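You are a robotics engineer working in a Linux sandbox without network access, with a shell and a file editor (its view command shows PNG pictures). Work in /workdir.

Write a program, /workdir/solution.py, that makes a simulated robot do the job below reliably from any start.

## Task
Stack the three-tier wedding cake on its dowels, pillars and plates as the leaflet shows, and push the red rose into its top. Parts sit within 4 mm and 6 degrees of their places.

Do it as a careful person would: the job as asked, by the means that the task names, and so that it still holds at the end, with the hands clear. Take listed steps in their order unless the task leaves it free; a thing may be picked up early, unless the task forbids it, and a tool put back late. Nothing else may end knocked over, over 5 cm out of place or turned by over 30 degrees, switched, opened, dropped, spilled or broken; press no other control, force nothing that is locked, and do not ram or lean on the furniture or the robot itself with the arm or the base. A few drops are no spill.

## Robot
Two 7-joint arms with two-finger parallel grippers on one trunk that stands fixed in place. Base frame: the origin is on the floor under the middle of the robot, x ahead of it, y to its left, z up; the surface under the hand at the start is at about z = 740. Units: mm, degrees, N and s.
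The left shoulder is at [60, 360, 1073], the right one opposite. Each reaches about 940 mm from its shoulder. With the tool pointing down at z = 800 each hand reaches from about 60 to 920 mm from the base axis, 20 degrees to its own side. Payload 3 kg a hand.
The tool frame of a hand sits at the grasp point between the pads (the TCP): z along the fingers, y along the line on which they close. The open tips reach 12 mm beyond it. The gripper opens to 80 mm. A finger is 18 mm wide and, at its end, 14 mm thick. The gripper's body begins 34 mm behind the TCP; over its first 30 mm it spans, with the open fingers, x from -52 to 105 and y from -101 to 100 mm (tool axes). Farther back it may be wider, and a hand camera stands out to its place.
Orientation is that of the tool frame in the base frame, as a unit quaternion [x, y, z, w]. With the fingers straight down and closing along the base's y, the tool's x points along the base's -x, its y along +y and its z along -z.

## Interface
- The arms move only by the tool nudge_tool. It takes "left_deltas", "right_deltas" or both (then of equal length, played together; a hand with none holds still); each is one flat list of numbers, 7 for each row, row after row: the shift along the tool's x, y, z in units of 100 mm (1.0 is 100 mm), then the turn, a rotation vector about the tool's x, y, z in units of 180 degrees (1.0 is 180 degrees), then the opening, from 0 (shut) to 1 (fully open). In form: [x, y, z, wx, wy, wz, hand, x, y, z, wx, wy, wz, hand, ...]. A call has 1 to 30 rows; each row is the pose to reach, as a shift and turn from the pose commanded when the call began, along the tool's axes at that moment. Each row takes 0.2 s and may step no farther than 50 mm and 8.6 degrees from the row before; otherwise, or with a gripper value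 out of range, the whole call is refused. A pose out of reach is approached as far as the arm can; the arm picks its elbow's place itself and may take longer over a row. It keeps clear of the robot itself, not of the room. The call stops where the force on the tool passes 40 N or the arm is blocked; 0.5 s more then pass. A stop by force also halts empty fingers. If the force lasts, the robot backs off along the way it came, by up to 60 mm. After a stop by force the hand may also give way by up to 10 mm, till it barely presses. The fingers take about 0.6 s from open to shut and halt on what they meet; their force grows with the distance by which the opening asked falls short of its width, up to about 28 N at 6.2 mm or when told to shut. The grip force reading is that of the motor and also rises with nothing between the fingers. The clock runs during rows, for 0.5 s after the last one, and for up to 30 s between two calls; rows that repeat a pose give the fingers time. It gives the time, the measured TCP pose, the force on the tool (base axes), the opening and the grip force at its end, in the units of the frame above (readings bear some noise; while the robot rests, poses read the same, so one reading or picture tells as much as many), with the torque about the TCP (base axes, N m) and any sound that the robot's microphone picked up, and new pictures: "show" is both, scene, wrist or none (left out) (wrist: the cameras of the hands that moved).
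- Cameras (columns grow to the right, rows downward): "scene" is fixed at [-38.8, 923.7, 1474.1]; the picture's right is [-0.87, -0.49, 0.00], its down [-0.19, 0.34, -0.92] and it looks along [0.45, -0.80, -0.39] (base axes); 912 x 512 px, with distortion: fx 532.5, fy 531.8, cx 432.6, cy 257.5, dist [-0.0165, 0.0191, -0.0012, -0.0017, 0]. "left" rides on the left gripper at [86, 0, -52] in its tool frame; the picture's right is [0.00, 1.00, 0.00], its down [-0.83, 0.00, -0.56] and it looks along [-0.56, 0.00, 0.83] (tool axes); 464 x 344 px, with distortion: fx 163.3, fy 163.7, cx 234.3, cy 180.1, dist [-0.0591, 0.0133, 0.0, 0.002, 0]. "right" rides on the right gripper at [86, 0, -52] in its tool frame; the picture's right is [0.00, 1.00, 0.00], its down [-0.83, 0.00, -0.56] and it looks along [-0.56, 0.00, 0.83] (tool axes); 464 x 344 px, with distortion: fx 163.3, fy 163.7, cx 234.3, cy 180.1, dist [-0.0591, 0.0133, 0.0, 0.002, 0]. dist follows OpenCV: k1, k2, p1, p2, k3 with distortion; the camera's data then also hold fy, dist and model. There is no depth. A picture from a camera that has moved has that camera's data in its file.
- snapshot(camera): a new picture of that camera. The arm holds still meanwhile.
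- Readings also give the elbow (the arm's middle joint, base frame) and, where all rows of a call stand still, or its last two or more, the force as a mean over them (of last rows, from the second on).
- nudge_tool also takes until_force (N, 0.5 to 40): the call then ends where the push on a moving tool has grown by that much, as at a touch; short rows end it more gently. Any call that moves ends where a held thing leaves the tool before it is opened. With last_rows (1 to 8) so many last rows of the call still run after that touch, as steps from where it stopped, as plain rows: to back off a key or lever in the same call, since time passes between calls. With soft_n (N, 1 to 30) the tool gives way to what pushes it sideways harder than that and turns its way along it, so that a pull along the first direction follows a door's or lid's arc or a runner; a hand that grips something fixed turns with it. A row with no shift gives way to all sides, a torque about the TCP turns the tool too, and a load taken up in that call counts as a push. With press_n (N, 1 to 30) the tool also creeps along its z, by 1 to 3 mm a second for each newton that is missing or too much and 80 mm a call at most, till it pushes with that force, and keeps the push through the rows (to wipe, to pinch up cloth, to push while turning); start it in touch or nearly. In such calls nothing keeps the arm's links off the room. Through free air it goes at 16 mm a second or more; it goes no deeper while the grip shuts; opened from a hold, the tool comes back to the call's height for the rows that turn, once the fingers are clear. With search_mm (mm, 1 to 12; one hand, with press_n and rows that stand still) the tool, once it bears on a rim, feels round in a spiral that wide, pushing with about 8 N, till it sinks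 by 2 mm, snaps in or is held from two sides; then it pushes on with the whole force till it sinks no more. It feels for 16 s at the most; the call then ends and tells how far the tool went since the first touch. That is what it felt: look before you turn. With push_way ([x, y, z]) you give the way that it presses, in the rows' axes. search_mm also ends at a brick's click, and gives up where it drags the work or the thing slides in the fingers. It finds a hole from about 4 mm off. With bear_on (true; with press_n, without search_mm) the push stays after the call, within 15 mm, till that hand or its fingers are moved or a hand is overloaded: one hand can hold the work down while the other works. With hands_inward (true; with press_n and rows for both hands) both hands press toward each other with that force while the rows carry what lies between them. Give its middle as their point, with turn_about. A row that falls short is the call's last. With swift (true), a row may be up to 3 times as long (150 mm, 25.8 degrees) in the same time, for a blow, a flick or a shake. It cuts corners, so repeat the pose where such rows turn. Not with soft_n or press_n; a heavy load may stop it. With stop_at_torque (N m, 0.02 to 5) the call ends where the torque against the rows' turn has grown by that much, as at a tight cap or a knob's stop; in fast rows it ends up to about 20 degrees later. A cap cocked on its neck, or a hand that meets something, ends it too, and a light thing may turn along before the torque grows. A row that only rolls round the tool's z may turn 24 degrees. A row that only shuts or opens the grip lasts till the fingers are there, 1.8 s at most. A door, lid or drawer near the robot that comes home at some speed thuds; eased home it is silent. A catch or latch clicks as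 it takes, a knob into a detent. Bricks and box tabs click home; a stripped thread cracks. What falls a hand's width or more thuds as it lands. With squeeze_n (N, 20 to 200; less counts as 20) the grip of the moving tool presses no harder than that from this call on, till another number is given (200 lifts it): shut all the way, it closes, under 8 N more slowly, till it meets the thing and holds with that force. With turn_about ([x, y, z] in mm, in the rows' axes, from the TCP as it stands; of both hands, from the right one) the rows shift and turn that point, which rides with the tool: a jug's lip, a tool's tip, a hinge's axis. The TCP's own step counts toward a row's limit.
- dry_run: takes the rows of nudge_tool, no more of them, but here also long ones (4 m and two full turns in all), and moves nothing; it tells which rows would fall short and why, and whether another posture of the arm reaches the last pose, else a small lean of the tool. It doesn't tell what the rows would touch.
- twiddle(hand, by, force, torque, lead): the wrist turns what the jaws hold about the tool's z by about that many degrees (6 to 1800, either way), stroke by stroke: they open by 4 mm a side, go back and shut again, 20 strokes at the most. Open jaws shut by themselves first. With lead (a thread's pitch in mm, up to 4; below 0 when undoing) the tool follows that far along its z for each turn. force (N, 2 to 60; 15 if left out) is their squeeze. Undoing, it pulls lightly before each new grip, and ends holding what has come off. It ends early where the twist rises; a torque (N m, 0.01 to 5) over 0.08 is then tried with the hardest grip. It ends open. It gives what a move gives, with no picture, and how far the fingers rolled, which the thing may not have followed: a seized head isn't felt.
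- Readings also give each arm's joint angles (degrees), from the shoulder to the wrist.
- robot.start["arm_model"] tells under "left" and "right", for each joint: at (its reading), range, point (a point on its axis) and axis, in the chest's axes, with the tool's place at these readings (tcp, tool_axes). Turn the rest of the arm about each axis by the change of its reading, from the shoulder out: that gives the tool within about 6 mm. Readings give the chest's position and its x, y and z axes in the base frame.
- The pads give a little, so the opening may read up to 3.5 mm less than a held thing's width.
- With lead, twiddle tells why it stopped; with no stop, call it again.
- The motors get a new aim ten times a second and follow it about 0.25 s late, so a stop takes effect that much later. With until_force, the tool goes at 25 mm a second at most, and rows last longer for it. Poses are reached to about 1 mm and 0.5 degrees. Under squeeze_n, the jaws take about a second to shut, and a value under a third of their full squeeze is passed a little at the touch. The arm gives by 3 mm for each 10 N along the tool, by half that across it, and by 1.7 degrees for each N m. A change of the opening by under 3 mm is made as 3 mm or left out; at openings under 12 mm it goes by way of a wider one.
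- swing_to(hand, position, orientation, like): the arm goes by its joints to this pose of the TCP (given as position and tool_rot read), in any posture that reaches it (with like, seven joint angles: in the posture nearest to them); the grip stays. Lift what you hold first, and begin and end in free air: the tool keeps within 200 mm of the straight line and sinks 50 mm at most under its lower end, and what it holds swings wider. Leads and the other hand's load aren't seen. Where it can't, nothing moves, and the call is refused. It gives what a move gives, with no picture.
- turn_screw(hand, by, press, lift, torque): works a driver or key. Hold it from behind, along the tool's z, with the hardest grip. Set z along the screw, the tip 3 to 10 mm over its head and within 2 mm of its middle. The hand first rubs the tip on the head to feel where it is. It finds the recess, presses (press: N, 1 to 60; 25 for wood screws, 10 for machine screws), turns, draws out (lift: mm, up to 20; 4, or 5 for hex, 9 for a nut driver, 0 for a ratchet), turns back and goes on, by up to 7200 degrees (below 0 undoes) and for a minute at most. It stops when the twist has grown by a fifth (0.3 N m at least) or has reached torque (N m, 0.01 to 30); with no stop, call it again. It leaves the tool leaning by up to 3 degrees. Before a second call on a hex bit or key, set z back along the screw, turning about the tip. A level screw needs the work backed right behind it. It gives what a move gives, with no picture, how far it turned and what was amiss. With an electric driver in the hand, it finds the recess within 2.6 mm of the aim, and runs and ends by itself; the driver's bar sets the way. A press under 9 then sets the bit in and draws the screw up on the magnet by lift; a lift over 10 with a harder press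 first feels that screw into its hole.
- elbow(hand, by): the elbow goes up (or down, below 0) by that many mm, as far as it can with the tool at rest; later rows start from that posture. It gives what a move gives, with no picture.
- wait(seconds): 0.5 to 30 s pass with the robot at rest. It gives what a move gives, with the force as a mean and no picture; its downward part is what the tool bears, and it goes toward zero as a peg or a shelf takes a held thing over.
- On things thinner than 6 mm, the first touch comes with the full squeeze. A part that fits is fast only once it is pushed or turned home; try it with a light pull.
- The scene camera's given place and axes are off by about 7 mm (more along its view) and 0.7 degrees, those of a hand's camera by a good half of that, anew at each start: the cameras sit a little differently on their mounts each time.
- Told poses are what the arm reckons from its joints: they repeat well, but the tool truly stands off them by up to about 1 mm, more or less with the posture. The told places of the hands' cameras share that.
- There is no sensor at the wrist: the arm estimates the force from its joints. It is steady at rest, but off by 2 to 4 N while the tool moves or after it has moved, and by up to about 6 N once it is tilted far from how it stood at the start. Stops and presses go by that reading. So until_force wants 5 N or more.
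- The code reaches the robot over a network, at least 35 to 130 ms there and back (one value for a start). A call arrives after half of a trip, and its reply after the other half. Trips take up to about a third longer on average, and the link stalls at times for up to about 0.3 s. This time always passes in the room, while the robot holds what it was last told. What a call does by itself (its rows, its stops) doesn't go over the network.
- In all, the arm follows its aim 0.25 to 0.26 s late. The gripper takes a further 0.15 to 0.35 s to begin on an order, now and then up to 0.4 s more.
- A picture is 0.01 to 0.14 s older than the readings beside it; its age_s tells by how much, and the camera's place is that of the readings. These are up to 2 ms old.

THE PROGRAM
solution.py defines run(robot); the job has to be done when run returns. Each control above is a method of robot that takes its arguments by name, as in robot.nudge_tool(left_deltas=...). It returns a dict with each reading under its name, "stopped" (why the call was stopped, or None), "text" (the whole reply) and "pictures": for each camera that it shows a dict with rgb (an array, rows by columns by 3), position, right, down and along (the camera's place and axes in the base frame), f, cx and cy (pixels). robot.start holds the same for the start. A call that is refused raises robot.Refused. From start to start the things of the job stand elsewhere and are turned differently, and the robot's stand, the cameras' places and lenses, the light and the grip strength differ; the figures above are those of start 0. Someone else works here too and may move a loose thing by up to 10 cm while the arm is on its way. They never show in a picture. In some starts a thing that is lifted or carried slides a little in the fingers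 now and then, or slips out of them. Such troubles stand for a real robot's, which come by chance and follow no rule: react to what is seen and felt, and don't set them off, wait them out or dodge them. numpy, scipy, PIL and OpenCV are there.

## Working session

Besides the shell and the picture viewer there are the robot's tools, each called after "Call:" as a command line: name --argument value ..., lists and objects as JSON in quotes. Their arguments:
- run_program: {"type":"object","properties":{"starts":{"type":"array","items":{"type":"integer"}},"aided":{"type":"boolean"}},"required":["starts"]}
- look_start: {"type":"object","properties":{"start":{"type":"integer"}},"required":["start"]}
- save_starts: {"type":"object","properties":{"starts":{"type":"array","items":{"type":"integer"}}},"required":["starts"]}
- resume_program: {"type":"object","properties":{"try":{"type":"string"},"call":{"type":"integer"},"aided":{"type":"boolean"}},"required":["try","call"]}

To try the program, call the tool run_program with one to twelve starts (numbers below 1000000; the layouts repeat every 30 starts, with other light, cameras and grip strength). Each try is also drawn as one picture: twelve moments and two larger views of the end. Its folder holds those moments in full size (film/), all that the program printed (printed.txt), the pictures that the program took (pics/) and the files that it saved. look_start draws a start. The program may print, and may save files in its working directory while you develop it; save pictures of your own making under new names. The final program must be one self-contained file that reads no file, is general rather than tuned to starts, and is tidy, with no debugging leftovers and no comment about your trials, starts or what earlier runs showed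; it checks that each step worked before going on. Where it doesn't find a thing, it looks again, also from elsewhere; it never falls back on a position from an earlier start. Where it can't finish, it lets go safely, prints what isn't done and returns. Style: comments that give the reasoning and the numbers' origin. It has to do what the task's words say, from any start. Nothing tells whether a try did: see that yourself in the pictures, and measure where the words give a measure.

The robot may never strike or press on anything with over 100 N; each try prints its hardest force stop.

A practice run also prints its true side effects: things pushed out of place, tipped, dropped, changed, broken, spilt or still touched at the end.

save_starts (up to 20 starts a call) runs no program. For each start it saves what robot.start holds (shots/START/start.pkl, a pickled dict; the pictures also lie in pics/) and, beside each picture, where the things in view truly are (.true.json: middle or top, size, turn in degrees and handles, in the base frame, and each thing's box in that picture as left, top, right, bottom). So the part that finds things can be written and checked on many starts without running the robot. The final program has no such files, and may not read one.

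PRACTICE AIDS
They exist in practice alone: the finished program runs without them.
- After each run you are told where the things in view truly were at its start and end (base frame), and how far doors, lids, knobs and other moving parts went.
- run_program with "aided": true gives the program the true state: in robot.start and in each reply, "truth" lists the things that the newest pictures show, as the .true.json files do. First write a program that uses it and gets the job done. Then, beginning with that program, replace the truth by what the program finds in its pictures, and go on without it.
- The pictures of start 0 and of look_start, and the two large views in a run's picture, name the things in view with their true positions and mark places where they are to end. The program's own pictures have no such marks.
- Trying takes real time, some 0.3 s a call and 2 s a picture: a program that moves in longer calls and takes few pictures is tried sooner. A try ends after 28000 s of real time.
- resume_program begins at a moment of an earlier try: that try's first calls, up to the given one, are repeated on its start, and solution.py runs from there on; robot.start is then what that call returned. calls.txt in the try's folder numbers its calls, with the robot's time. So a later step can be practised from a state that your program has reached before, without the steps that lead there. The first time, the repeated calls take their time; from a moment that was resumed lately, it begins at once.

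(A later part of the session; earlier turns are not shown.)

View /workdir/v/a.png

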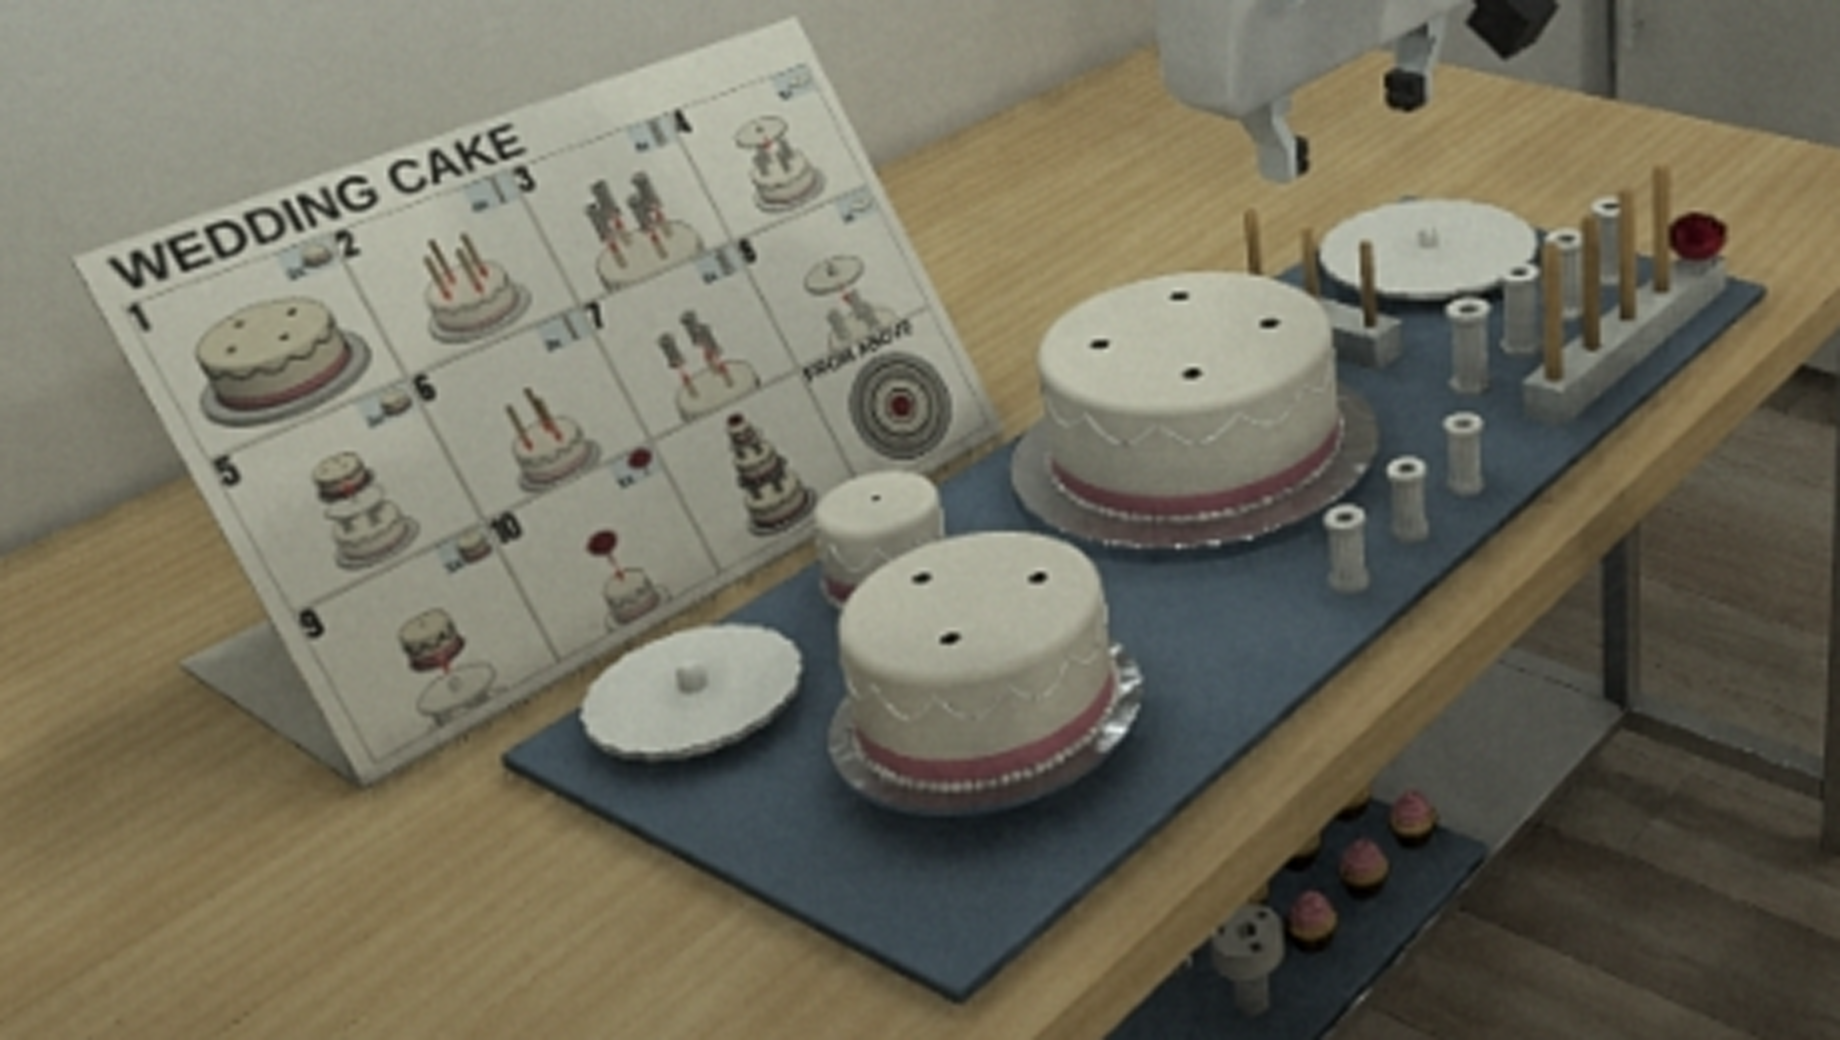

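View /workdir/v/b.png

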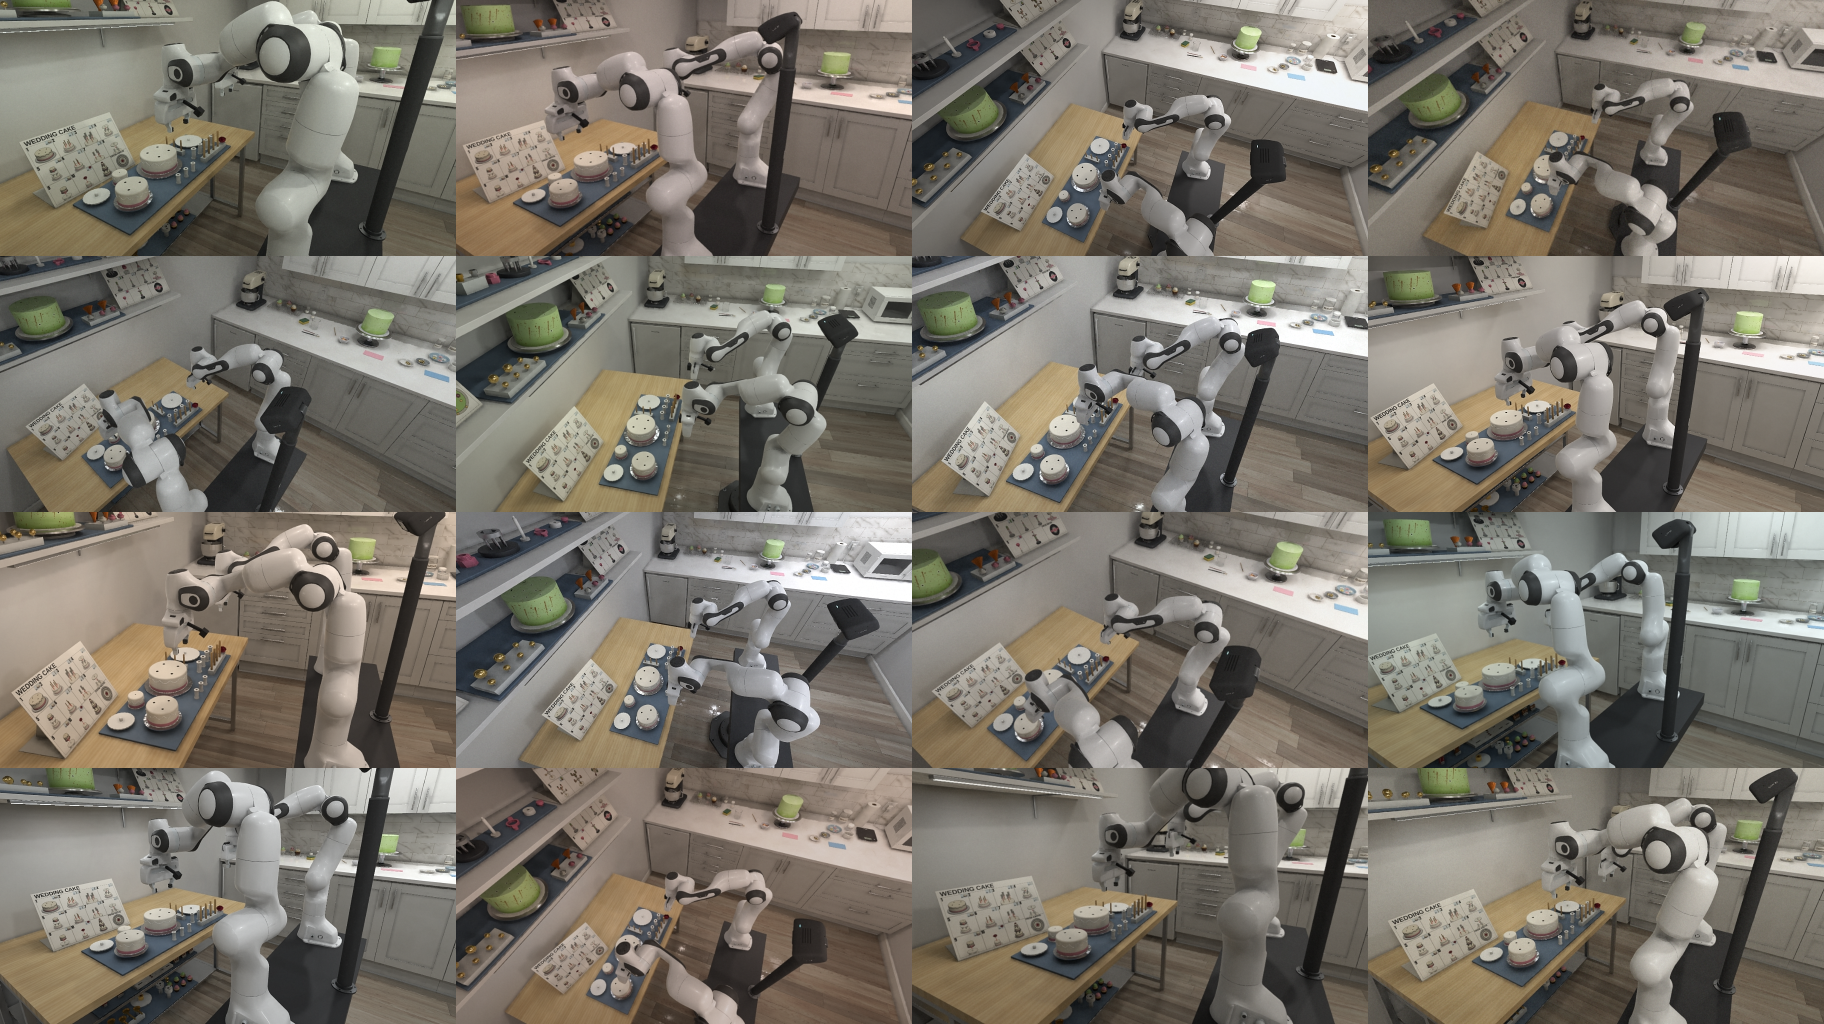

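```bash
cd /workdir; python3 -c "
import json,glob
for s in range(30):
    T={}
    for f in glob.glob(f'shots/{s}/pics/*.true.json'):
        for t in json.load(open(f))['things']:
            T[(t['name'],tuple(t['centre']))]=t
    if s in (1,2,3,16):
        print('start',s)
        for k in sorted(T): t=T[k]; print('   ',k,t['size'],t['yaw'],t['tilt'],t['foot_top_z'],{a:b for a,b in t.items() if a not in('name','centre','size','yaw','tilt','foot_top_z','box')})
    else:
        print(s,len(T),[(k[0][:8],k[1][:2],T[k]['yaw']) for k in sorted(T) if 'tier' in k[0] or 'plate' in k[0] or 'rose' in k[0]])
"
```

```text
0 16 [('bottom c', (795.0, 50.0), -90.0), ('large se', (830.0, -255.0), -90.0), ('middle c', (700.0, 320.0), -90.0)]
start 1
    ('bottom cake tier', (795.0, 50.0, 796.0)) [230.0, 230.0, 92.0] -90.0 0 [750.0, 842.0] {}
    ('large separator plate', (830.0, -255.0, 765.0)) [164.0, 164.0, 30.0] -90.0 0 [750.0, 780.0] {}
    ('long cake dowel', (630.0, -259.0, 814.0)) [12.0, 12.0, 120.0] -90.0 0 [754.0, 874.0] {}
    ('long cake dowel', (630.0, -211.0, 814.0)) [12.0, 12.0, 120.0] -90.0 0 [754.0, 874.0] {}
    ('long cake dowel', (630.0, -163.0, 814.0)) [12.0, 12.0, 120.0] -90.0 0 [754.0, 874.0] {}
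    ('long cake dowel', (630.0, -115.0, 814.0)) [12.0, 12.0, 120.0] -90.0 0 [754.0, 874.0] {}
    ('long cake pillar', (697.0, -301.0, 780.0)) [26.0, 26.0, 60.0] -90.0 0 [750.0, 810.0] {}
    ('long cake pillar', (697.0, -239.0, 780.0)) [26.0, 26.0, 60.0] -90.0 0 [750.0, 810.0] {}
    ('long cake pillar', (697.0, -177.0, 780.0)) [26.0, 26.0, 60.0] -90.0 0 [750.0, 810.0] {}
    ('long cake pillar', (697.0, -115.0, 780.0)) [26.0, 26.0, 60.0] -90.0 0 [750.0, 810.0] {}
    ('middle cake tier', (700.0, 320.0, 808.0)) [153.0, 153.0, 72.0] -90.0 0 [772.0, 844.0] {}
    ('short cake dowel', (780.0, -115.0, 797.0)) [9.0, 9.0, 86.0] -90.0 0 [754.0, 840.0] {}
    ('short cake dowel', (830.0, -115.0, 797.0)) [9.0, 9.0, 86.0] -90.0 0 [754.0, 840.0] {}
    ('short cake dowel', (880.0, -115.0, 797.0)) [9.0, 9.0, 86.0] -90.0 0 [754.0, 840.0] {}
    ('short cake pillar', (630.0, 50.0, 772.0)) [21.0, 21.0, 45.0] -90.0 0 [750.0, 795.0] {}
    ('short cake pillar', (630.0, 110.0, 772.0)) [21.0, 21.0, 45.0] -90.0 0 [750.0, 795.0] {}
start 2
    ('bottom cake tier', (795.0, 50.0, 796.0)) [230.0, 230.0, 92.0] -90.0 0 [750.0, 842.0] {}
    ('large separator plate', (830.0, -255.0, 765.0)) [164.0, 164.0, 30.0] -90.0 0 [750.0, 780.0] {}
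    ('long cake dowel', (630.0, -259.0, 814.0)) [12.0, 12.0, 120.0] -90.0 0 [754.0, 874.0] {}
    ('long cake dowel', (630.0, -211.0, 814.0)) [12.0, 12.0, 120.0] -90.0 0 [754.0, 874.0] {}
    ('long cake dowel', (630.0, -163.0, 814.0)) [12.0, 12.0, 120.0] -90.0 0 [754.0, 874.0] {}
    ('long cake dowel', (630.0, -115.0, 814.0)) [12.0, 12.0, 120.0] -90.0 0 [754.0, 874.0] {}
    ('long cake pillar', (697.0, -301.0, 780.0)) [26.0, 26.0, 60.0] -90.0 0 [750.0, 810.0] {}
    ('long cake pillar', (697.0, -239.0, 780.0)) [26.0, 26.0, 60.0] -90.0 0 [750.0, 810.0] {}
    ('long cake pillar', (697.0, -177.0, 780.0)) [26.0, 26.0, 60.0] -90.0 0 [750.0, 810.0] {}
    ('long cake pillar', (697.0, -115.0, 780.0)) [26.0, 26.0, 60.0] -90.0 0 [750.0, 810.0] {}
    ('middle cake tier', (700.0, 320.0, 808.0)) [153.0, 153.0, 72.0] -90.0 0 [772.0, 844.0] {}
    ('short cake dowel', (780.0, -115.0, 797.0)) [9.0, 9.0, 86.0] -90.0 0 [754.0, 840.0] {}
    ('short cake dowel', (830.0, -115.0, 797.0)) [9.0, 9.0, 86.0] -90.0 0 [754.0, 840.0] {}
    ('short cake dowel', (880.0, -115.0, 797.0)) [9.0, 9.0, 86.0] -90.0 0 [754.0, 840.0] {}
    ('short cake pillar', (630.0, 50.0, 772.0)) [21.0, 21.0, 45.0] -90.0 0 [750.0, 795.0] {}
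    ('short cake pillar', (630.0, 110.0, 772.0)) [21.0, 21.0, 45.0] -90.0 0 [750.0, 795.0] {}
start 3
    ('bottom cake tier', (795.0, 50.0, 796.0)) [230.0, 230.0, 92.0] -90.0 0 [750.0, 842.0] {}
    ('large separator plate', (830.0, -255.0, 765.0)) [164.0, 164.0, 30.0] -90.0 0 [750.0, 780.0] {}
    ('long cake dowel', (630.0, -259.0, 814.0)) [12.0, 12.0, 120.0] -90.0 0 [754.0, 874.0] {}
    ('long cake dowel', (630.0, -211.0, 814.0)) [12.0, 12.0, 120.0] -90.0 0 [754.0, 874.0] {}
    ('long cake dowel', (630.0, -163.0, 814.0)) [12.0, 12.0, 120.0] -90.0 0 [754.0, 874.0] {}
    ('long cake dowel', (630.0, -115.0, 814.0)) [12.0, 12.0, 120.0] -90.0 0 [754.0, 874.0] {}
    ('long cake pillar', (697.0, -301.0, 780.0)) [26.0, 26.0, 60.0] -90.0 0 [750.0, 810.0] {}
    ('long cake pillar', (697.0, -239.0, 780.0)) [26.0, 26.0, 60.0] -90.0 0 [750.0, 810.0] {}
    ('long cake pillar', (697.0, -177.0, 780.0)) [26.0, 26.0, 60.0] -90.0 0 [750.0, 810.0] {}
    ('long cake pillar', (697.0, -115.0, 780.0)) [26.0, 26.0, 60.0] -90.0 0 [750.0, 810.0] {}
    ('middle cake tier', (700.0, 320.0, 808.0)) [153.0, 153.0, 72.0] -90.0 0 [772.0, 844.0] {}
    ('short cake dowel', (780.0, -115.0, 797.0)) [9.0, 9.0, 86.0] -90.0 0 [754.0, 840.0] {}
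    ('short cake dowel', (830.0, -115.0, 797.0)) [9.0, 9.0, 86.0] -90.0 0 [754.0, 840.0] {}
    ('short cake dowel', (880.0, -115.0, 797.0)) [9.0, 9.0, 86.0] -90.0 0 [754.0, 840.0] {}
    ('short cake pillar', (630.0, 50.0, 772.0)) [21.0, 21.0, 45.0] -90.0 0 [750.0, 795.0] {}
    ('short cake pillar', (630.0, 110.0, 772.0)) [21.0, 21.0, 45.0] -90.0 0 [750.0, 795.0] {}
4 16 [('bottom c', (795.0, 50.0), -90.0), ('large se', (830.0, -255.0), -90.0), ('middle c', (700.0, 320.0), -90.0)]
5 16 [('bottom c', (795.0, 50.0), -90.0), ('large se', (830.0, -255.0), -90.0), ('middle c', (700.0, 320.0), -90.0)]
6 16 [('bottom c', (795.0, 50.0), -90.0), ('large se', (830.0, -255.0), -90.0), ('middle c', (700.0, 320.0), -90.0)]
7 16 [('bottom c', (795.0, 50.0), -90.0), ('large se', (830.0, -255.0), -90.0), ('middle c', (700.0, 320.0), -90.0)]
8 16 [('bottom c', (795.0, 50.0), -90.0), ('large se', (830.0, -255.0), -90.0), ('middle c', (700.0, 320.0), -90.0)]
9 16 [('bottom c', (795.0, 50.0), -90.0), ('large se', (830.0, -255.0), -90.0), ('middle c', (700.0, 320.0), -90.0)]
10 16 [('bottom c', (795.0, 50.0), -90.0), ('large se', (830.0, -255.0), -90.0), ('middle c', (700.0, 320.0), -90.0)]
11 16 [('bottom c', (795.0, 50.0), -90.0), ('large se', (830.0, -255.0), -90.0), ('middle c', (700.0, 320.0), -90.0)]
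12 16 [('bottom c', (795.0, 50.0), -90.0), ('large se', (830.0, -255.0), -90.0), ('middle c', (700.0, 320.0), -90.0)]
13 16 [('bottom c', (795.0, 50.0), -90.0), ('large se', (830.0, -255.0), -90.0), ('middle c', (700.0, 320.0), -90.0)]
14 16 [('bottom c', (795.0, 50.0), -90.0), ('large se', (830.0, -255.0), -90.0), ('middle c', (700.0, 320.0), -90.0)]
15 16 [('bottom c', (795.0, 50.0), -90.0), ('large se', (830.0, -255.0), -90.0), ('middle c', (700.0, 320.0), -90.0)]
start 16
    ('bottom cake tier', (795.0, 50.0, 796.0)) [230.0, 230.0, 92.0] -90.0 0 [750.0, 842.0] {}
    ('large separator plate', (830.0, -255.0, 765.0)) [164.0, 164.0, 30.0] -90.0 0 [750.0, 780.0] {}
    ('long cake dowel', (630.0, -259.0, 814.0)) [12.0, 12.0, 120.0] -90.0 0 [754.0, 874.0] {}
    ('long cake dowel', (630.0, -211.0, 814.0)) [12.0, 12.0, 120.0] -90.0 0 [754.0, 874.0] {}
    ('long cake dowel', (630.0, -163.0, 814.0)) [12.0, 12.0, 120.0] -90.0 0 [754.0, 874.0] {}
    ('long cake dowel', (630.0, -115.0, 814.0)) [12.0, 12.0, 120.0] -90.0 0 [754.0, 874.0] {}
    ('long cake pillar', (697.0, -301.0, 780.0)) [26.0, 26.0, 60.0] -90.0 0 [750.0, 810.0] {}
    ('long cake pillar', (697.0, -239.0, 780.0)) [26.0, 26.0, 60.0] -90.0 0 [750.0, 810.0] {}
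    ('long cake pillar', (697.0, -177.0, 780.0)) [26.0, 26.0, 60.0] -90.0 0 [750.0, 810.0] {}
    ('long cake pillar', (697.0, -115.0, 780.0)) [26.0, 26.0, 60.0] -90.0 0 [750.0, 810.0] {}
    ('middle cake tier', (700.0, 320.0, 808.0)) [153.0, 153.0, 72.0] -90.0 0 [772.0, 844.0] {}
    ('short cake dowel', (780.0, -115.0, 797.0)) [9.0, 9.0, 86.0] -90.0 0 [754.0, 840.0] {}
    ('short cake dowel', (830.0, -115.0, 797.0)) [9.0, 9.0, 86.0] -90.0 0 [754.0, 840.0] {}
    ('short cake dowel', (880.0, -115.0, 797.0)) [9.0, 9.0, 86.0] -90.0 0 [754.0, 840.0] {}
    ('short cake pillar', (630.0, 50.0, 772.0)) [21.0, 21.0, 45.0] -90.0 0 [750.0, 795.0] {}
    ('short cake pillar', (630.0, 110.0, 772.0)) [21.0, 21.0, 45.0] -90.0 0 [750.0, 795.0] {}
17 16 [('bottom c', (795.0, 50.0), -90.0), ('large se', (830.0, -255.0), -90.0), ('middle c', (700.0, 320.0), -90.0)]
18 16 [('bottom c', (795.0, 50.0), -90.0), ('large se', (830.0, -255.0), -90.0), ('middle c', (700.0, 320.0), -90.0)]
19 16 [('bottom c', (795.0, 50.0), -90.0), ('large se', (830.0, -255.0), -90.0), ('middle c', (700.0, 320.0), -90.0)]
20 16 [('bottom c', (795.0, 50.0), -90.0), ('large se', (830.0, -255.0), -90.0), ('middle c', (700.0, 320.0), -90.0)]
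21 16 [('bottom c', (795.0, 50.0), -90.0), ('large se', (830.0, -255.0), -90.0), ('middle c', (700.0, 320.0), -90.0)]
22 16 [('bottom c', (795.0, 50.0), -90.0), ('large se', (830.0, -255.0), -90.0), ('middle c', (700.0, 320.0), -90.0)]
23 16 [('bottom c', (795.0, 50.0), -90.0), ('large se', (830.0, -255.0), -90.0), ('middle c', (700.0, 320.0), -90.0)]
24 16 [('bottom c', (795.0, 50.0), -90.0), ('large se', (830.0, -255.0), -90.0), ('middle c', (700.0, 320.0), -90.0)]
25 16 [('bottom c', (795.0, 50.0), -90.0), ('large se', (830.0, -255.0), -90.0), ('middle c', (700.0, 320.0), -90.0)]
26 16 [('bottom c', (795.0, 50.0), -90.0), ('large se', (830.0, -255.0), -90.0), ('middle c', (700.0, 320.0), -90.0)]
27 16 [('bottom c', (795.0, 50.0), -90.0), ('large se', (830.0, -255.0), -90.0), ('middle c', (700.0, 320.0), -90.0)]
28 16 [('bottom c', (795.0, 50.0), -90.0), ('large se', (830.0, -255.0), -90.0), ('middle c', (700.0, 320.0), -90.0)]
29 16 [('bottom c', (795.0, 50.0), -90.0), ('large se', (830.0, -255.0), -90.0), ('middle c', (700.0, 320.0), -90.0)]
```

```bash
cd /workdir; python3 -c "
import cv2,pickle,json,glob,numpy as np
d=pickle.load(open('shots/19/start.pkl','rb'))
im=d['pictures']['scene']['rgb'][:,:,::-1]
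cv2.imwrite('v/a.png',cv2.resize(im,None,fx=2,fy=2,interpolation=cv2.INTER_CUBIC))
d=pickle.load(open('shots/14/start.pkl','rb'))
im=d['pictures']['scene']['rgb'][:,:,::-1]
cv2.imwrite('v/b.png',cv2.resize(im[200:420,40:500],None,fx=4,fy=4,interpolation=cv2.INTER_CUBIC))
"
```

```text
(no output)
```

View /workdir/v/a.png

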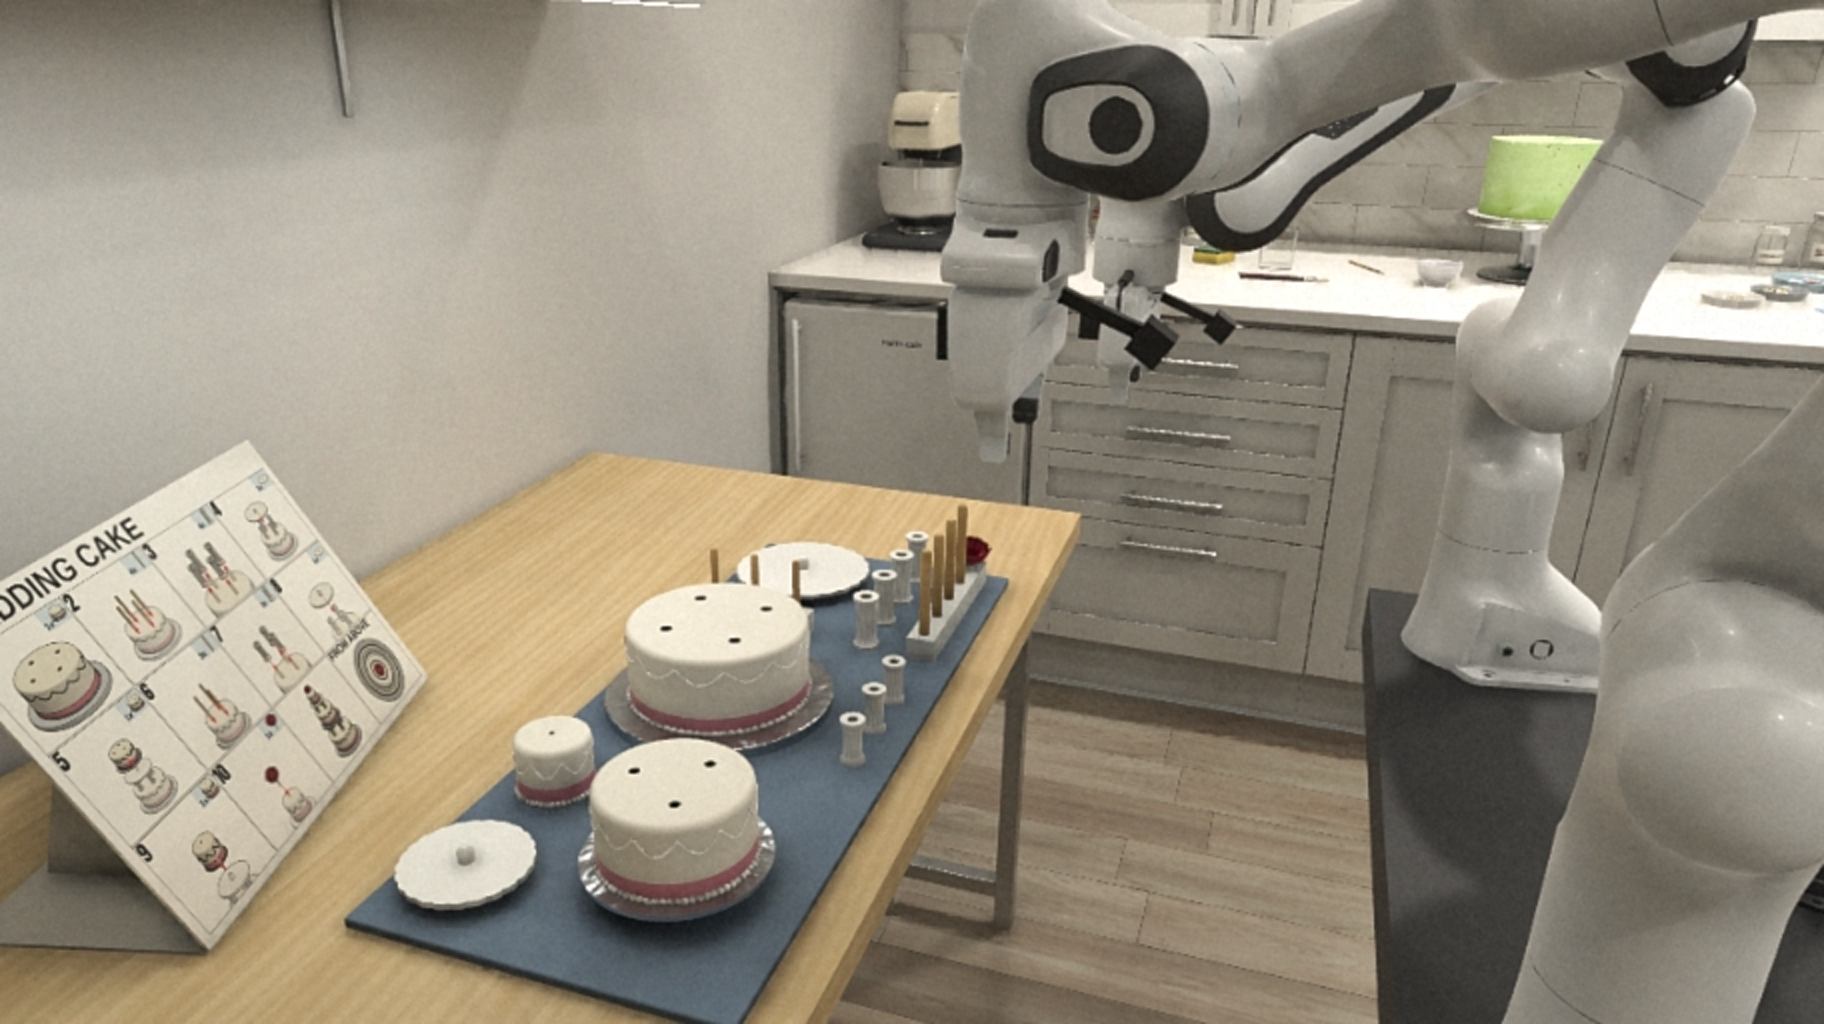

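```bash
cd /workdir; cat > tri.py <<'E'
import cv2,pickle,numpy as np
def ray(c,u,v):
    K=np.array([[c['f'],0,c['cx']],[0,c['fy'],c['cy']],[0,0,1]])
    x,y=cv2.undistortPoints(np.array([[[u,v]]],float),K,np.array(c['dist'],float))[0,0]
    d=x*np.array(c['right'])+y*np.array(c['down'])+np.array(c['along']); return np.array(c['position']),d/np.linalg.norm(d)
def atz(c,u,v,z):
    o,d=ray(c,u,v); return o+d*(z-o[2])/d[2]
def tri(rays):
    A=np.zeros((3,3));b=np.zeros(3)
    for o,d in rays:
        M=np.eye(3)-np.outer(d,d);A+=M;b+=M@o
    return np.linalg.solve(A,b)
def cam(s,n='scene'): return pickle.load(open(f'shots/{s}/start.pkl','rb'))['pictures'][n]
E
python3 -c "
from tri import *
c0=cam(0);c=cam(19)
print(atz(c0,110,415,740),atz(c0,270,330,740))
print(atz(c,104,474,740),atz(c,213,340,740))
print(tri([ray(c0,219,224),ray(c,124,220)]))
print('mat',atz(c0,146,409,750),atz(c0,260,468,750),atz(c0,461,291,750))
print('small plate',tri([ray(c0,192.7,387),ray(c,232,426)]),'top',tri([ray(c0,239,344.5),ray(c,276,366.5)]),'rose',tri([ray(c0,444.5,278.5),ray(c,488,274)]))
"

```

```text
[974.03626896 478.75453435 740.        ] [934.52396667  66.60315281 740.        ]
[1000.50899881  493.21936251  740.        ] [1112.53253781   95.58219533  740.        ]
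[2350.33967992 -905.32184401  530.92385612]
mat [913.53696406 437.21149704 750.        ] [586.40256228 439.60015555 750.        ] [ 585.57146799 -369.19375896  750.        ]
small plate [871.81652081 353.33539083 763.42414624] top [872.172517   218.52566069 796.78032883] rose [ 624.66224989 -337.05329412  792.40302357]
```

```bash
cd /workdir; cat > lib0.py <<'E'
import numpy as np, pickle
from scipy.spatial.transform import Rotation as Rot
DOWN=np.diag([-1.,1.,-1.])
def tool(yaw=0,pitch=0,roll=0):
    """pitch>0 swings the fingers forward (away from the camera side); roll about the tool z"""
    return (Rot.from_euler('z',yaw,degrees=True)*Rot.from_euler('y',-pitch,degrees=True)).as_matrix()@DOWN@Rot.from_euler('z',roll,degrees=True).as_matrix()
class Arm:
    def __init__(s,robot,side):
        s.r=robot;s.side=side;s.read(robot.start);s.cp=s.p.copy();s.cR=s.R.copy();s.open=min(1,s.gap/80);s.log=[]
    def read(s,o):
        k=s.side+'_';s.o=o
        s.p=np.array(o[k+'position'],float);s.R=Rot.from_quat(o[k+'tool_rot']).as_matrix();s.gap=o[k+'finger_gap'];s.F=np.array(o[k+'contact_force']);s.q=o[k+'joint angles'];s.M=np.array(o[k+'moment']);s.gf=o[k+'grasp_force']
    def move(s,p=None,R=None,open=None,step=40,astep=7,hold=1,show=None,**kw):
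        p=s.cp if p is None else np.array(p,float);R=s.cR if R is None else R
        if open is not None: s.open=open
        p0,R0=s.cp.copy(),s.cR.copy()
        rv=Rot.from_matrix(R0.T@R).as_rotvec()
        n=max(1,int(np.ceil(max(np.linalg.norm(p-p0)/step,np.degrees(np.linalg.norm(rv))/astep))))
        W=[(p0+(p-p0)*min(1,i/n),R0@Rot.from_rotvec(rv*min(1,i/n)).as_matrix()) for i in range(1,n+1+hold)]
        while W:
            w,W=W[:30],W[30:];rows=[]
            for a,b in w: rows+=list(s.cR.T@(a-s.cp)/100)+list(Rot.from_matrix(s.cR.T@b).as_rotvec()/np.pi)+[s.open]
            k=dict(kw)
            if show and not W:k['show']=show
            o=s.r.nudge_tool(**{s.side+'_deltas':[float(x) for x in rows]},**k);s.read(o)
            s.cp,s.cR=w[-1][0].copy(),w[-1][1].copy()
            if o['stopped']:
                s.cp,s.cR=s.p.copy(),s.R.copy();break
        print(s.side,'t',o['clock'],'to',np.round(p,1),'at',s.p,'aerr %.1f'%np.degrees(Rot.from_matrix(R.T@s.R).magnitude()),'F',s.F,'M',s.M,'gap',s.gap,s.gf,'q',s.q,'STOP '+str(o['stopped']) if o['stopped'] else '')
        return o
    def campose(s,c,R):
        return np.array(c,float)-R@np.array([86,0,-52.])
    def look(s,c,R,name):
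        o=s.move(s.campose(c,R),R,hold=2,show='wrist')
        save(name,o,s.side)
def save(name,o,side):
    pickle.dump(dict(cam=o['pictures'][side],o={k:v for k,v in o.items() if k!='pictures'}),open(name+'.pkl','wb'))
E
cat > ex1.py <<'E'
def run(robot):
    L=Arm(robot,'left');Rr=Arm(robot,'right')
    L.look([780,280,1060],tool(0,15),'l0')
    print(L.o['text'])
    for i,y in enumerate([400,290,180]):
        L.look([870,y,1000],tool(-5,20),f'l1{i}')
    for i,y in enumerate([160,280,390]):
        L.look([840,y,950],tool(-5,10),f'l2{i}')
    L.look([760,280,980],tool(0,-10),'l3')
    L.look([600,320,960],tool(0,-10),'l4')
    L.move([450,320,1000],tool(0,0))
    L.look([480,320,800],tool(0,50),'l5')
    L.look([520,320,770],tool(0,60),'l6')
    L.move([450,320,1000],tool(0,0))
    Rr.look([560,-230,1000],tool(0,-15),'r0')
    Rr.look([740,-230,960],tool(0,-10),'r1')
    Rr.look([560,-340,920],tool(0,0),'r2')
    Rr.move([450,-340,950],tool(0,0))
    Rr.look([480,-330,800],tool(0,45),'r3')
    Rr.move([450,-340,950],tool(0,0))
E
cat lib0.py ex1.py > solution.py
```

```text
(no output)
```

Call:
run_program --starts '[0]' --aided true

```text
start 0: the program ran to its end; ended at 40 s after 19 calls; force stops 0; side effects: none; picture: runs/003_start0/film.png
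truly, at the start (base frame, mm): bottom cake tier middle [795.0, 50.0, 796.0], turned -90.0 degrees; long cake dowel middle [630.0, -115.0, 814.0], turned -90.0 degrees; long cake pillar middle [697.0, -115.0, 780.0], turned -90.0 degrees; long cake dowel middle [630.0, -163.0, 814.0], turned -90.0 degrees; long cake pillar middle [697.0, -177.0, 780.0], turned -90.0 degrees; long cake dowel middle [630.0, -211.0, 814.0], turned -90.0 degrees; long cake pillar middle [697.0, -239.0, 780.0], turned -90.0 degrees; long cake dowel middle [630.0, -259.0, 814.0], turned -90.0 degrees; long cake pillar middle [697.0, -301.0, 780.0], turned -90.0 degrees; large separator plate middle [830.0, -255.0, 765.0], turned -90.0 degrees; middle cake tier middle [700.0, 320.0, 808.0], turned -90.0 degrees; short cake dowel middle [780.0, -115.0, 797.0], turned -90.0 degrees; short cake pillar middle [630.0, 110.0, 772.0], turned -90.0 degrees; short cake dowel middle [830.0, -115.0, 797.0], turned -90.0 degrees; short cake pillar middle [630.0, 50.0, 772.0], turned -90.0 degrees; short cake dowel middle [880.0, -115.0, 797.0], turned -90.0 degrees
truly, at the end (base frame, mm): bottom cake tier middle [795.0, 50.0, 796.0], turned -90.0 degrees; long cake dowel middle [630.0, -115.0, 814.0], turned -90.0 degrees; long cake pillar middle [697.0, -115.0, 780.0], turned -90.0 degrees; long cake dowel middle [630.0, -163.0, 814.0], turned -90.0 degrees; long cake pillar middle [697.0, -177.0, 780.0], turned -90.0 degrees; long cake dowel middle [630.0, -211.0, 814.0], turned -90.0 degrees; long cake pillar middle [697.0, -239.0, 780.0], turned -90.0 degrees; long cake dowel middle [630.0, -259.0, 814.0], turned -90.0 degrees; long cake pillar middle [697.0, -301.0, 780.0], turned -90.0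 degrees; large separator plate middle [830.0, -255.0, 765.0], turned -90.0 degrees; middle cake tier middle [700.0, 320.0, 808.0], turned -90.0 degrees; short cake pillar middle [630.0, 110.0, 772.0], turned -90.0 degrees; short cake dowel middle [830.0, -115.0, 797.0], turned -90.0 degrees; short cake pillar middle [630.0, 50.0, 772.0], turned -90.0 degrees; short cake dowel middle [880.0, -115.0, 797.0], turned -90.0 degrees; short cake pillar middle [630.0, -10.0, 772.0], turned -90.0 degrees
42.9] aerr 3.7 F [ 1.2 -0.2  0.1] M [ 0.02  0.27 -0.07] gap 80.0 0.0 q [6.5, 60.5, -0.7, 44.7, 0.2, 67.1, 4.1] 
left t 8.7 to [933.4 271.8 913.7] at [872.5 392.2 942.9] aerr 3.9 F [ 0.5 -0.3  0.5] M [-0.04  0.14 -0.2 ] gap 80.0 0.1 q [-2.0, 56.3, -0.8, 52.1, 1.4, 64.1, -5.0] 
left t 10.3 to [933.4 381.8 913.7] at [867.4 502.3 943.5] aerr 3.9 F [0.6 0.3 1.5] M [-0.26  0.21  0.01] gap 80.0 0.1 q [-9.9, 59.5, -0.9, 46.2, 2.6, 66.9, -13.3] 
left t 12.0 to [835.7 280.  913.9] at [775.1 395.9 947.6] aerr 3.6 F [ 0.4  2.4 -0.2] M [-0.23  0.1   0.02] gap 80.0 0.2 q [-1.8, 46.6, -1.7, 64.5, 1.1, 81.3, -0.7] 
left t 14.0 to [675.7 320.  893.9] at [612.2 428.  934.5] aerr 3.6 F [ 2.1 -0.7  1.7] M [ 0.04  0.23 -0.02] gap 80.0 0.1 q [-3.6, 17.5, -3.3, 114.4, 0.0, 60.5, -4.2] 
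left t 16.1 to [ 450.  320. 1000.] at [ 391.2  416.5 1049.3] aerr 3.7 F [1.4 1.2 1.4] M [-0.11  0.13 -0.06] gap 80.0 0.0 q [-5.2, -35.8, -4.1, 155.3, -3.1, 63.0, -4.3] 
left t 20.3 to [575.1 320.  832.5] at [509.2 423.2 877.3] aerr 3.7 F [ 2.3 -0.4 -0.1] M [-0.07  0.33  0.  ] gap 80.0 0.0 q [-90.4, -54.2, 99.7, 155.5, 145.1, 43.9, -101.7] 
left t 21.7 to [608.  320.  818.5] at [541.9 424.7 862.1] aerr 4.0 F [ 1.1 -1.   1.2] M [-0.06  0.38  0.04] gap 80.0 0.0 q [-96.1, -60.7, 106.7, 151.8, 162.4, 49.8, -108.5] 
left t 24.2 to [ 450.  320. 1000.] at [ 391.6  416.7 1050.4] aerr 3.4 F [ 2.2 -0.7  0.4] M [-0.1   0.29 -0.05] gap 80.0 0.0 q [-67.9, -58.2, 51.0, 152.3, 41.1, 78.8, -43.1] 
right t 26.2 to [ 629.6 -230.   927.5] at [ 629.4 -229.6  927.2] aerr 0.3 F [ 0.5 -1.5  0.2] M [ 0.09 -0.18  0.  ] gap 80.0 0.1 q [7.6, 23.7, 4.8, 105.8, 1.5, 65.2, 11.3] 
right t 28.4 to [ 815.7 -230.   893.9] at [ 815.4 -229.7  893.8] aerr 0.2 F [ 0.  -1.5  0.3] M [ 0.06 -0.18 -0.06] gap 80.0 0.0 q [8.3, 65.9, 2.8, 38.3, -0.9, 85.5, 9.9] 
right t 30.8 to [ 646. -340.  868.] at [ 646.1 -339.8  868.3] aerr 0.1 F [ 0.6 -0.8  0.2] M [ 0.16 -0.07 -0.03] gap 80.0 0.1 q [0.7, 23.2, 1.3, 119.6, -0.9, 37.1, 2.5] 
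right t 32.9 to [ 450. -340.  950.] at [ 449.7 -339.8  949.5] aerr 0.1 F [ 0.5 -1.5  0.7] M [ 0.2  -0.12  0.03] gap 80.0 0.2 q [1.2, -15.8, 1.9, 156.1, 0.8, 39.5, 2.4] 
right t 37.4 to [ 577.6 -330.   824. ] at [ 577.4 -329.9  823.4] aerr 0.1 F [ 0.2 -0.9  0. ] M [ 0.23 -0.12  0.03] gap 80.0 0.0 q [-90.5, -69.3, 111.7, 140.3, 146.6, 40.2, -84.0] 
right t 39.5 to [ 450. -340.  950.] at [ 450.  -339.9  950.2] aerr 0.1 F [ 0.5 -0.3  0.4] M [-0.12 -0.11 -0.03] gap 80.0 0.0 q [-69.7, -52.4, 74.4, 151.2, 57.8, 64.4, -38.8]
```

```bash
cd /workdir; ls runs/003_start0 runs/003_start0/*/ | head -80; head -40 runs/003_start0/printed.txt; cat runs/003_start0/calls.txt | cut -c1-200 | head -8
```

```text
runs/003_start0:
calls.txt
film
film.png
l0.pkl
l10.pkl
l11.pkl
l12.pkl
l20.pkl
l21.pkl
l22.pkl
l3.pkl
l4.pkl
l5.pkl
l6.pkl
pics
printed.txt
r0.pkl
r1.pkl
r2.pkl
r3.pkl
solution.py

runs/003_start0/film/:
00_0s.png
01_6s.png
02_6s.png
03_12s.png
04_20s.png
05_20s.png
06_26s.png
07_26s.png
08_33s.png
09_40s.png
10_40s.png
11_40s.png

runs/003_start0/pics/:
000_left.json
000_left.png
000_right.json
000_right.png
000_scene.json
000_scene.png
001_left.json
001_left.png
002_left.json
002_left.png
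003_left.json
003_left.png
004_left.json
004_left.png
006_left.json
006_left.png
007_left.json
007_left.png
008_left.json
008_left.png
009_left.json
009_left.png
011_left.json
011_left.png
013_left.json
013_left.png
015_left.json
015_left.png
017_right.json
017_right.png
019_right.json
019_right.png
020_right.json
020_right.png
023_right.json
023_right.png
left t 2.8 to [ 876.5  280.  1032. ] at [ 876.1  281.1 1032.2] aerr 0.1 F [ 0.2  1.1 -1. ] M [-0.14 -0.03 -0.19] gap 80.0 0.0 q [5.3, 47.7, 0.9, 56.6, -2.4, 60.8, 6.7] 
clock: 2.8
left_position: [876.1, 281.1, 1032.2]
left_tool_rot: [0.0, 0.991, -0.001, 0.131]
left_contact_force: [0.2, 1.1, -1.0]
left_mean force: [1.36, 0.63, 0.51]
left_moment: [-0.14, -0.03, -0.19]
left_finger_gap: 80.0
left_grasp_force: 0.0
left_joint angles: [5.3, 47.7, 0.9, 56.6, -2.4, 60.8, 6.7]
left_elbow: [348.0, 332.1, 1224.9]
right_position: [611.8, -328.1, 1083.1]
right_tool_rot: [0.0, 1.0, 0.0, 0.0]
right_contact_force: [0.6, 0.5, 0.4]
right_mean force: [0.67, -0.06, 0.48]
right_moment: [-0.11, -0.04, -0.31]
right_finger_gap: 80.0
right_grasp_force: 0.0
right_joint angles: [2.6, 0.4, 0.7, 116.2, 0.0, 63.4, 3.4]
right_elbow: [143.9, -355.1, 1388.0]
left joints allow a turn about the tool's z of: [230.0, -120.0]
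chest position: [-0.0, -0.0, 1073.0]
chest axes: [[1.0, 0.0, 0.0], [0.0, 1.0, 0.0], [0.0, 0.0, 1.0]]
left t 4.1 to [968.2 391.4 980.5] at [ 917.   331.3 1008.5] aerr 3.9 F [-0.1 -0.7  0. ] M [-0.02  0.2  -0.04] gap 80.0 0.1 q [1.2, 67.6, 2.5, 25.4, -2.2, 69.6, 0.3] 
left t 4.8 to [968.2 281.4 980.5] at [ 915.8  308.2 1008.4] aerr 3.9 F [ 1.9 -0.1  1.1] M [-0.01  0.34 -0.08] gap 80.0 0.1 q [3.0, 67.3, 2.1, 26.0, -2.3, 69.3, 1.9] 
left t 5.8 to [968.2 171.4 980.5] at [ 915.3  293.4 1008. ] aerr 3.8 F [1.7 0.6 1.4] M [-0.07  0.31 -0.14] gap 80.0 0.1 q [4.1, 66.8, 1.6, 27.0, -2.2, 68.6, 2.9] 
left t 7.1 to [933.4 151.8 913.7] at [878.2 272.2 942.9] aerr 3.7 F [ 1.2 -0.2  0.1] M [ 0.02  0.27 -0.07] gap 80.0 0.0 q [6.5, 60.5, -0.7, 44.7, 0.2, 67.1, 4.1] 
left t 8.7 to [933.4 271.8 913.7] at [872.5 392.2 942.9] aerr 3.9 F [ 0.5 -0.3  0.5] M [-0.04  0.14 -0.2 ] gap 80.0 0.1 q [-2.0, 56.3, -0.8, 52.1, 1.4, 64.1, -5.0] 
left t 10.3 to [933.4 381.8 913.7] at [867.4 502.3 943.5] aerr 3.9 F [0.6 0.3 1.5] M [-0.26  0.21  0.01] gap 80.0 0.1 q [-9.9, 59.5, -0.9, 46.2, 2.6, 66.9, -13.3] 
left t 12.0 to [835.7 280.  913.9] at [775.1 395.9 947.6] aerr 3.6 F [ 0.4  2.4 -0.2] M [-0.23  0.1   0.02] gap 80.0 0.2 q [-1.8, 46.6, -1.7, 64.5, 1.1, 81.3, -0.7] 
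left t 14.0 to [675.7 320.  893.9] at [612.2 428.  934.5] aerr 3.6 F [ 2.1 -0.7  1.7] M [ 0.04  0.23 -0.02] gap 80.0 0.1 q [-3.6, 17.5, -3.3, 114.4, 0.0, 60.5, -4.2] 
left t 16.1 to [ 450.  320. 1000.] at [ 391.2  416.5 1049.3] aerr 3.7 F [1.4 1.2 1.4] M [-0.11  0.13 -0.06] gap 80.0 0.0 q [-5.2, -35.8, -4.1, 155.3, -3.1, 63.0, -4.3] 
left t 20.3 to [575.1 320.  832.5] at [509.2 423.2 877.3] aerr 3.7 F [ 2.3 -0.4 -0.1] M [-0.07  0.33  0.  ] gap 80.0 0.0 q [-90.4, -54.2, 99.7, 155.5, 145.1, 43.9, -101.7] 
left t 21.7 to [608.  320.  818.5] at [541.9 424.7 862.1] aerr 4.0 F [ 1.1 -1.   1.2] M [-0.06  0.38  0.04] gap 80.0 0.0 q [-96.1, -60.7, 106.7, 151.8, 162.4, 49.8, -108.5] 
left t 24.2 to [ 450.  320. 1000.] at [ 391.6  416.7 1050.4] aerr 3.4 F [ 2.2 -0.7  0.4] M [-0.1   0.29 -0.05] gap 80.0 0.0 q [-67.9, -58.2, 51.0, 152.3, 41.1, 78.8, -43.1] 
right t 26.2 to [ 629.6 -230.   927.5] at [ 629.4 -229.6  927.2] aerr 0.3 F [ 0.5 -1.5  0.2] M [ 0.09 -0.18  0.  ] gap 80.0 0.1 q [7.6, 23.7, 4.8, 105.8, 1.5, 65.2, 11.3] 
right t 28.4 to [ 815.7 -230.   893.9] at [ 815.4 -229.7  893.8] aerr 0.2 F [ 0.  -1.5  0.3] M [ 0.06 -0.18 -0.06] gap 80.0 0.0 q [8.3, 65.9, 2.8, 38.3, -0.9, 85.5, 9.9] 
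right t 30.8 to [ 646. -340.  868.] at [ 646.1 -339.8  868.3] aerr 0.1 F [ 0.6 -0.8  0.2] M [ 0.16 -0.07 -0.03] gap 80.0 0.1 q [0.7, 23.2, 1.3, 119.6, -0.9, 37.1, 2.5] 
right t 32.9 to [ 450. -340.  950.] at [ 449.7 -339.8  949.5] aerr 0.1 F [ 0.5 -1.5  0.7] M [ 0.2  -0.12  0.03] gap 80.0 0.2 q [1.2, -15.8, 1.9, 156.1, 0.8, 39.5, 2.4] 
right t 37.4 to [ 577.6 -330.   824. ] at [ 577.4 -329.9  823.4] aerr 0.1 F [ 0.2 -0.9  0. ] M [ 0.23 -0.12  0.03] gap 80.0 0.0 q [-90.5, -69.3, 111.7, 140.3, 146.6, 40.2, -84.0] 
1 2.8 s nudge_tool
2 4.1 s nudge_tool
3 4.8 s nudge_tool
4 5.8 s nudge_tool
5 7.1 s nudge_tool
6 8.7 s nudge_tool
7 10.3 s nudge_tool
8 12.0 s nudge_tool
```

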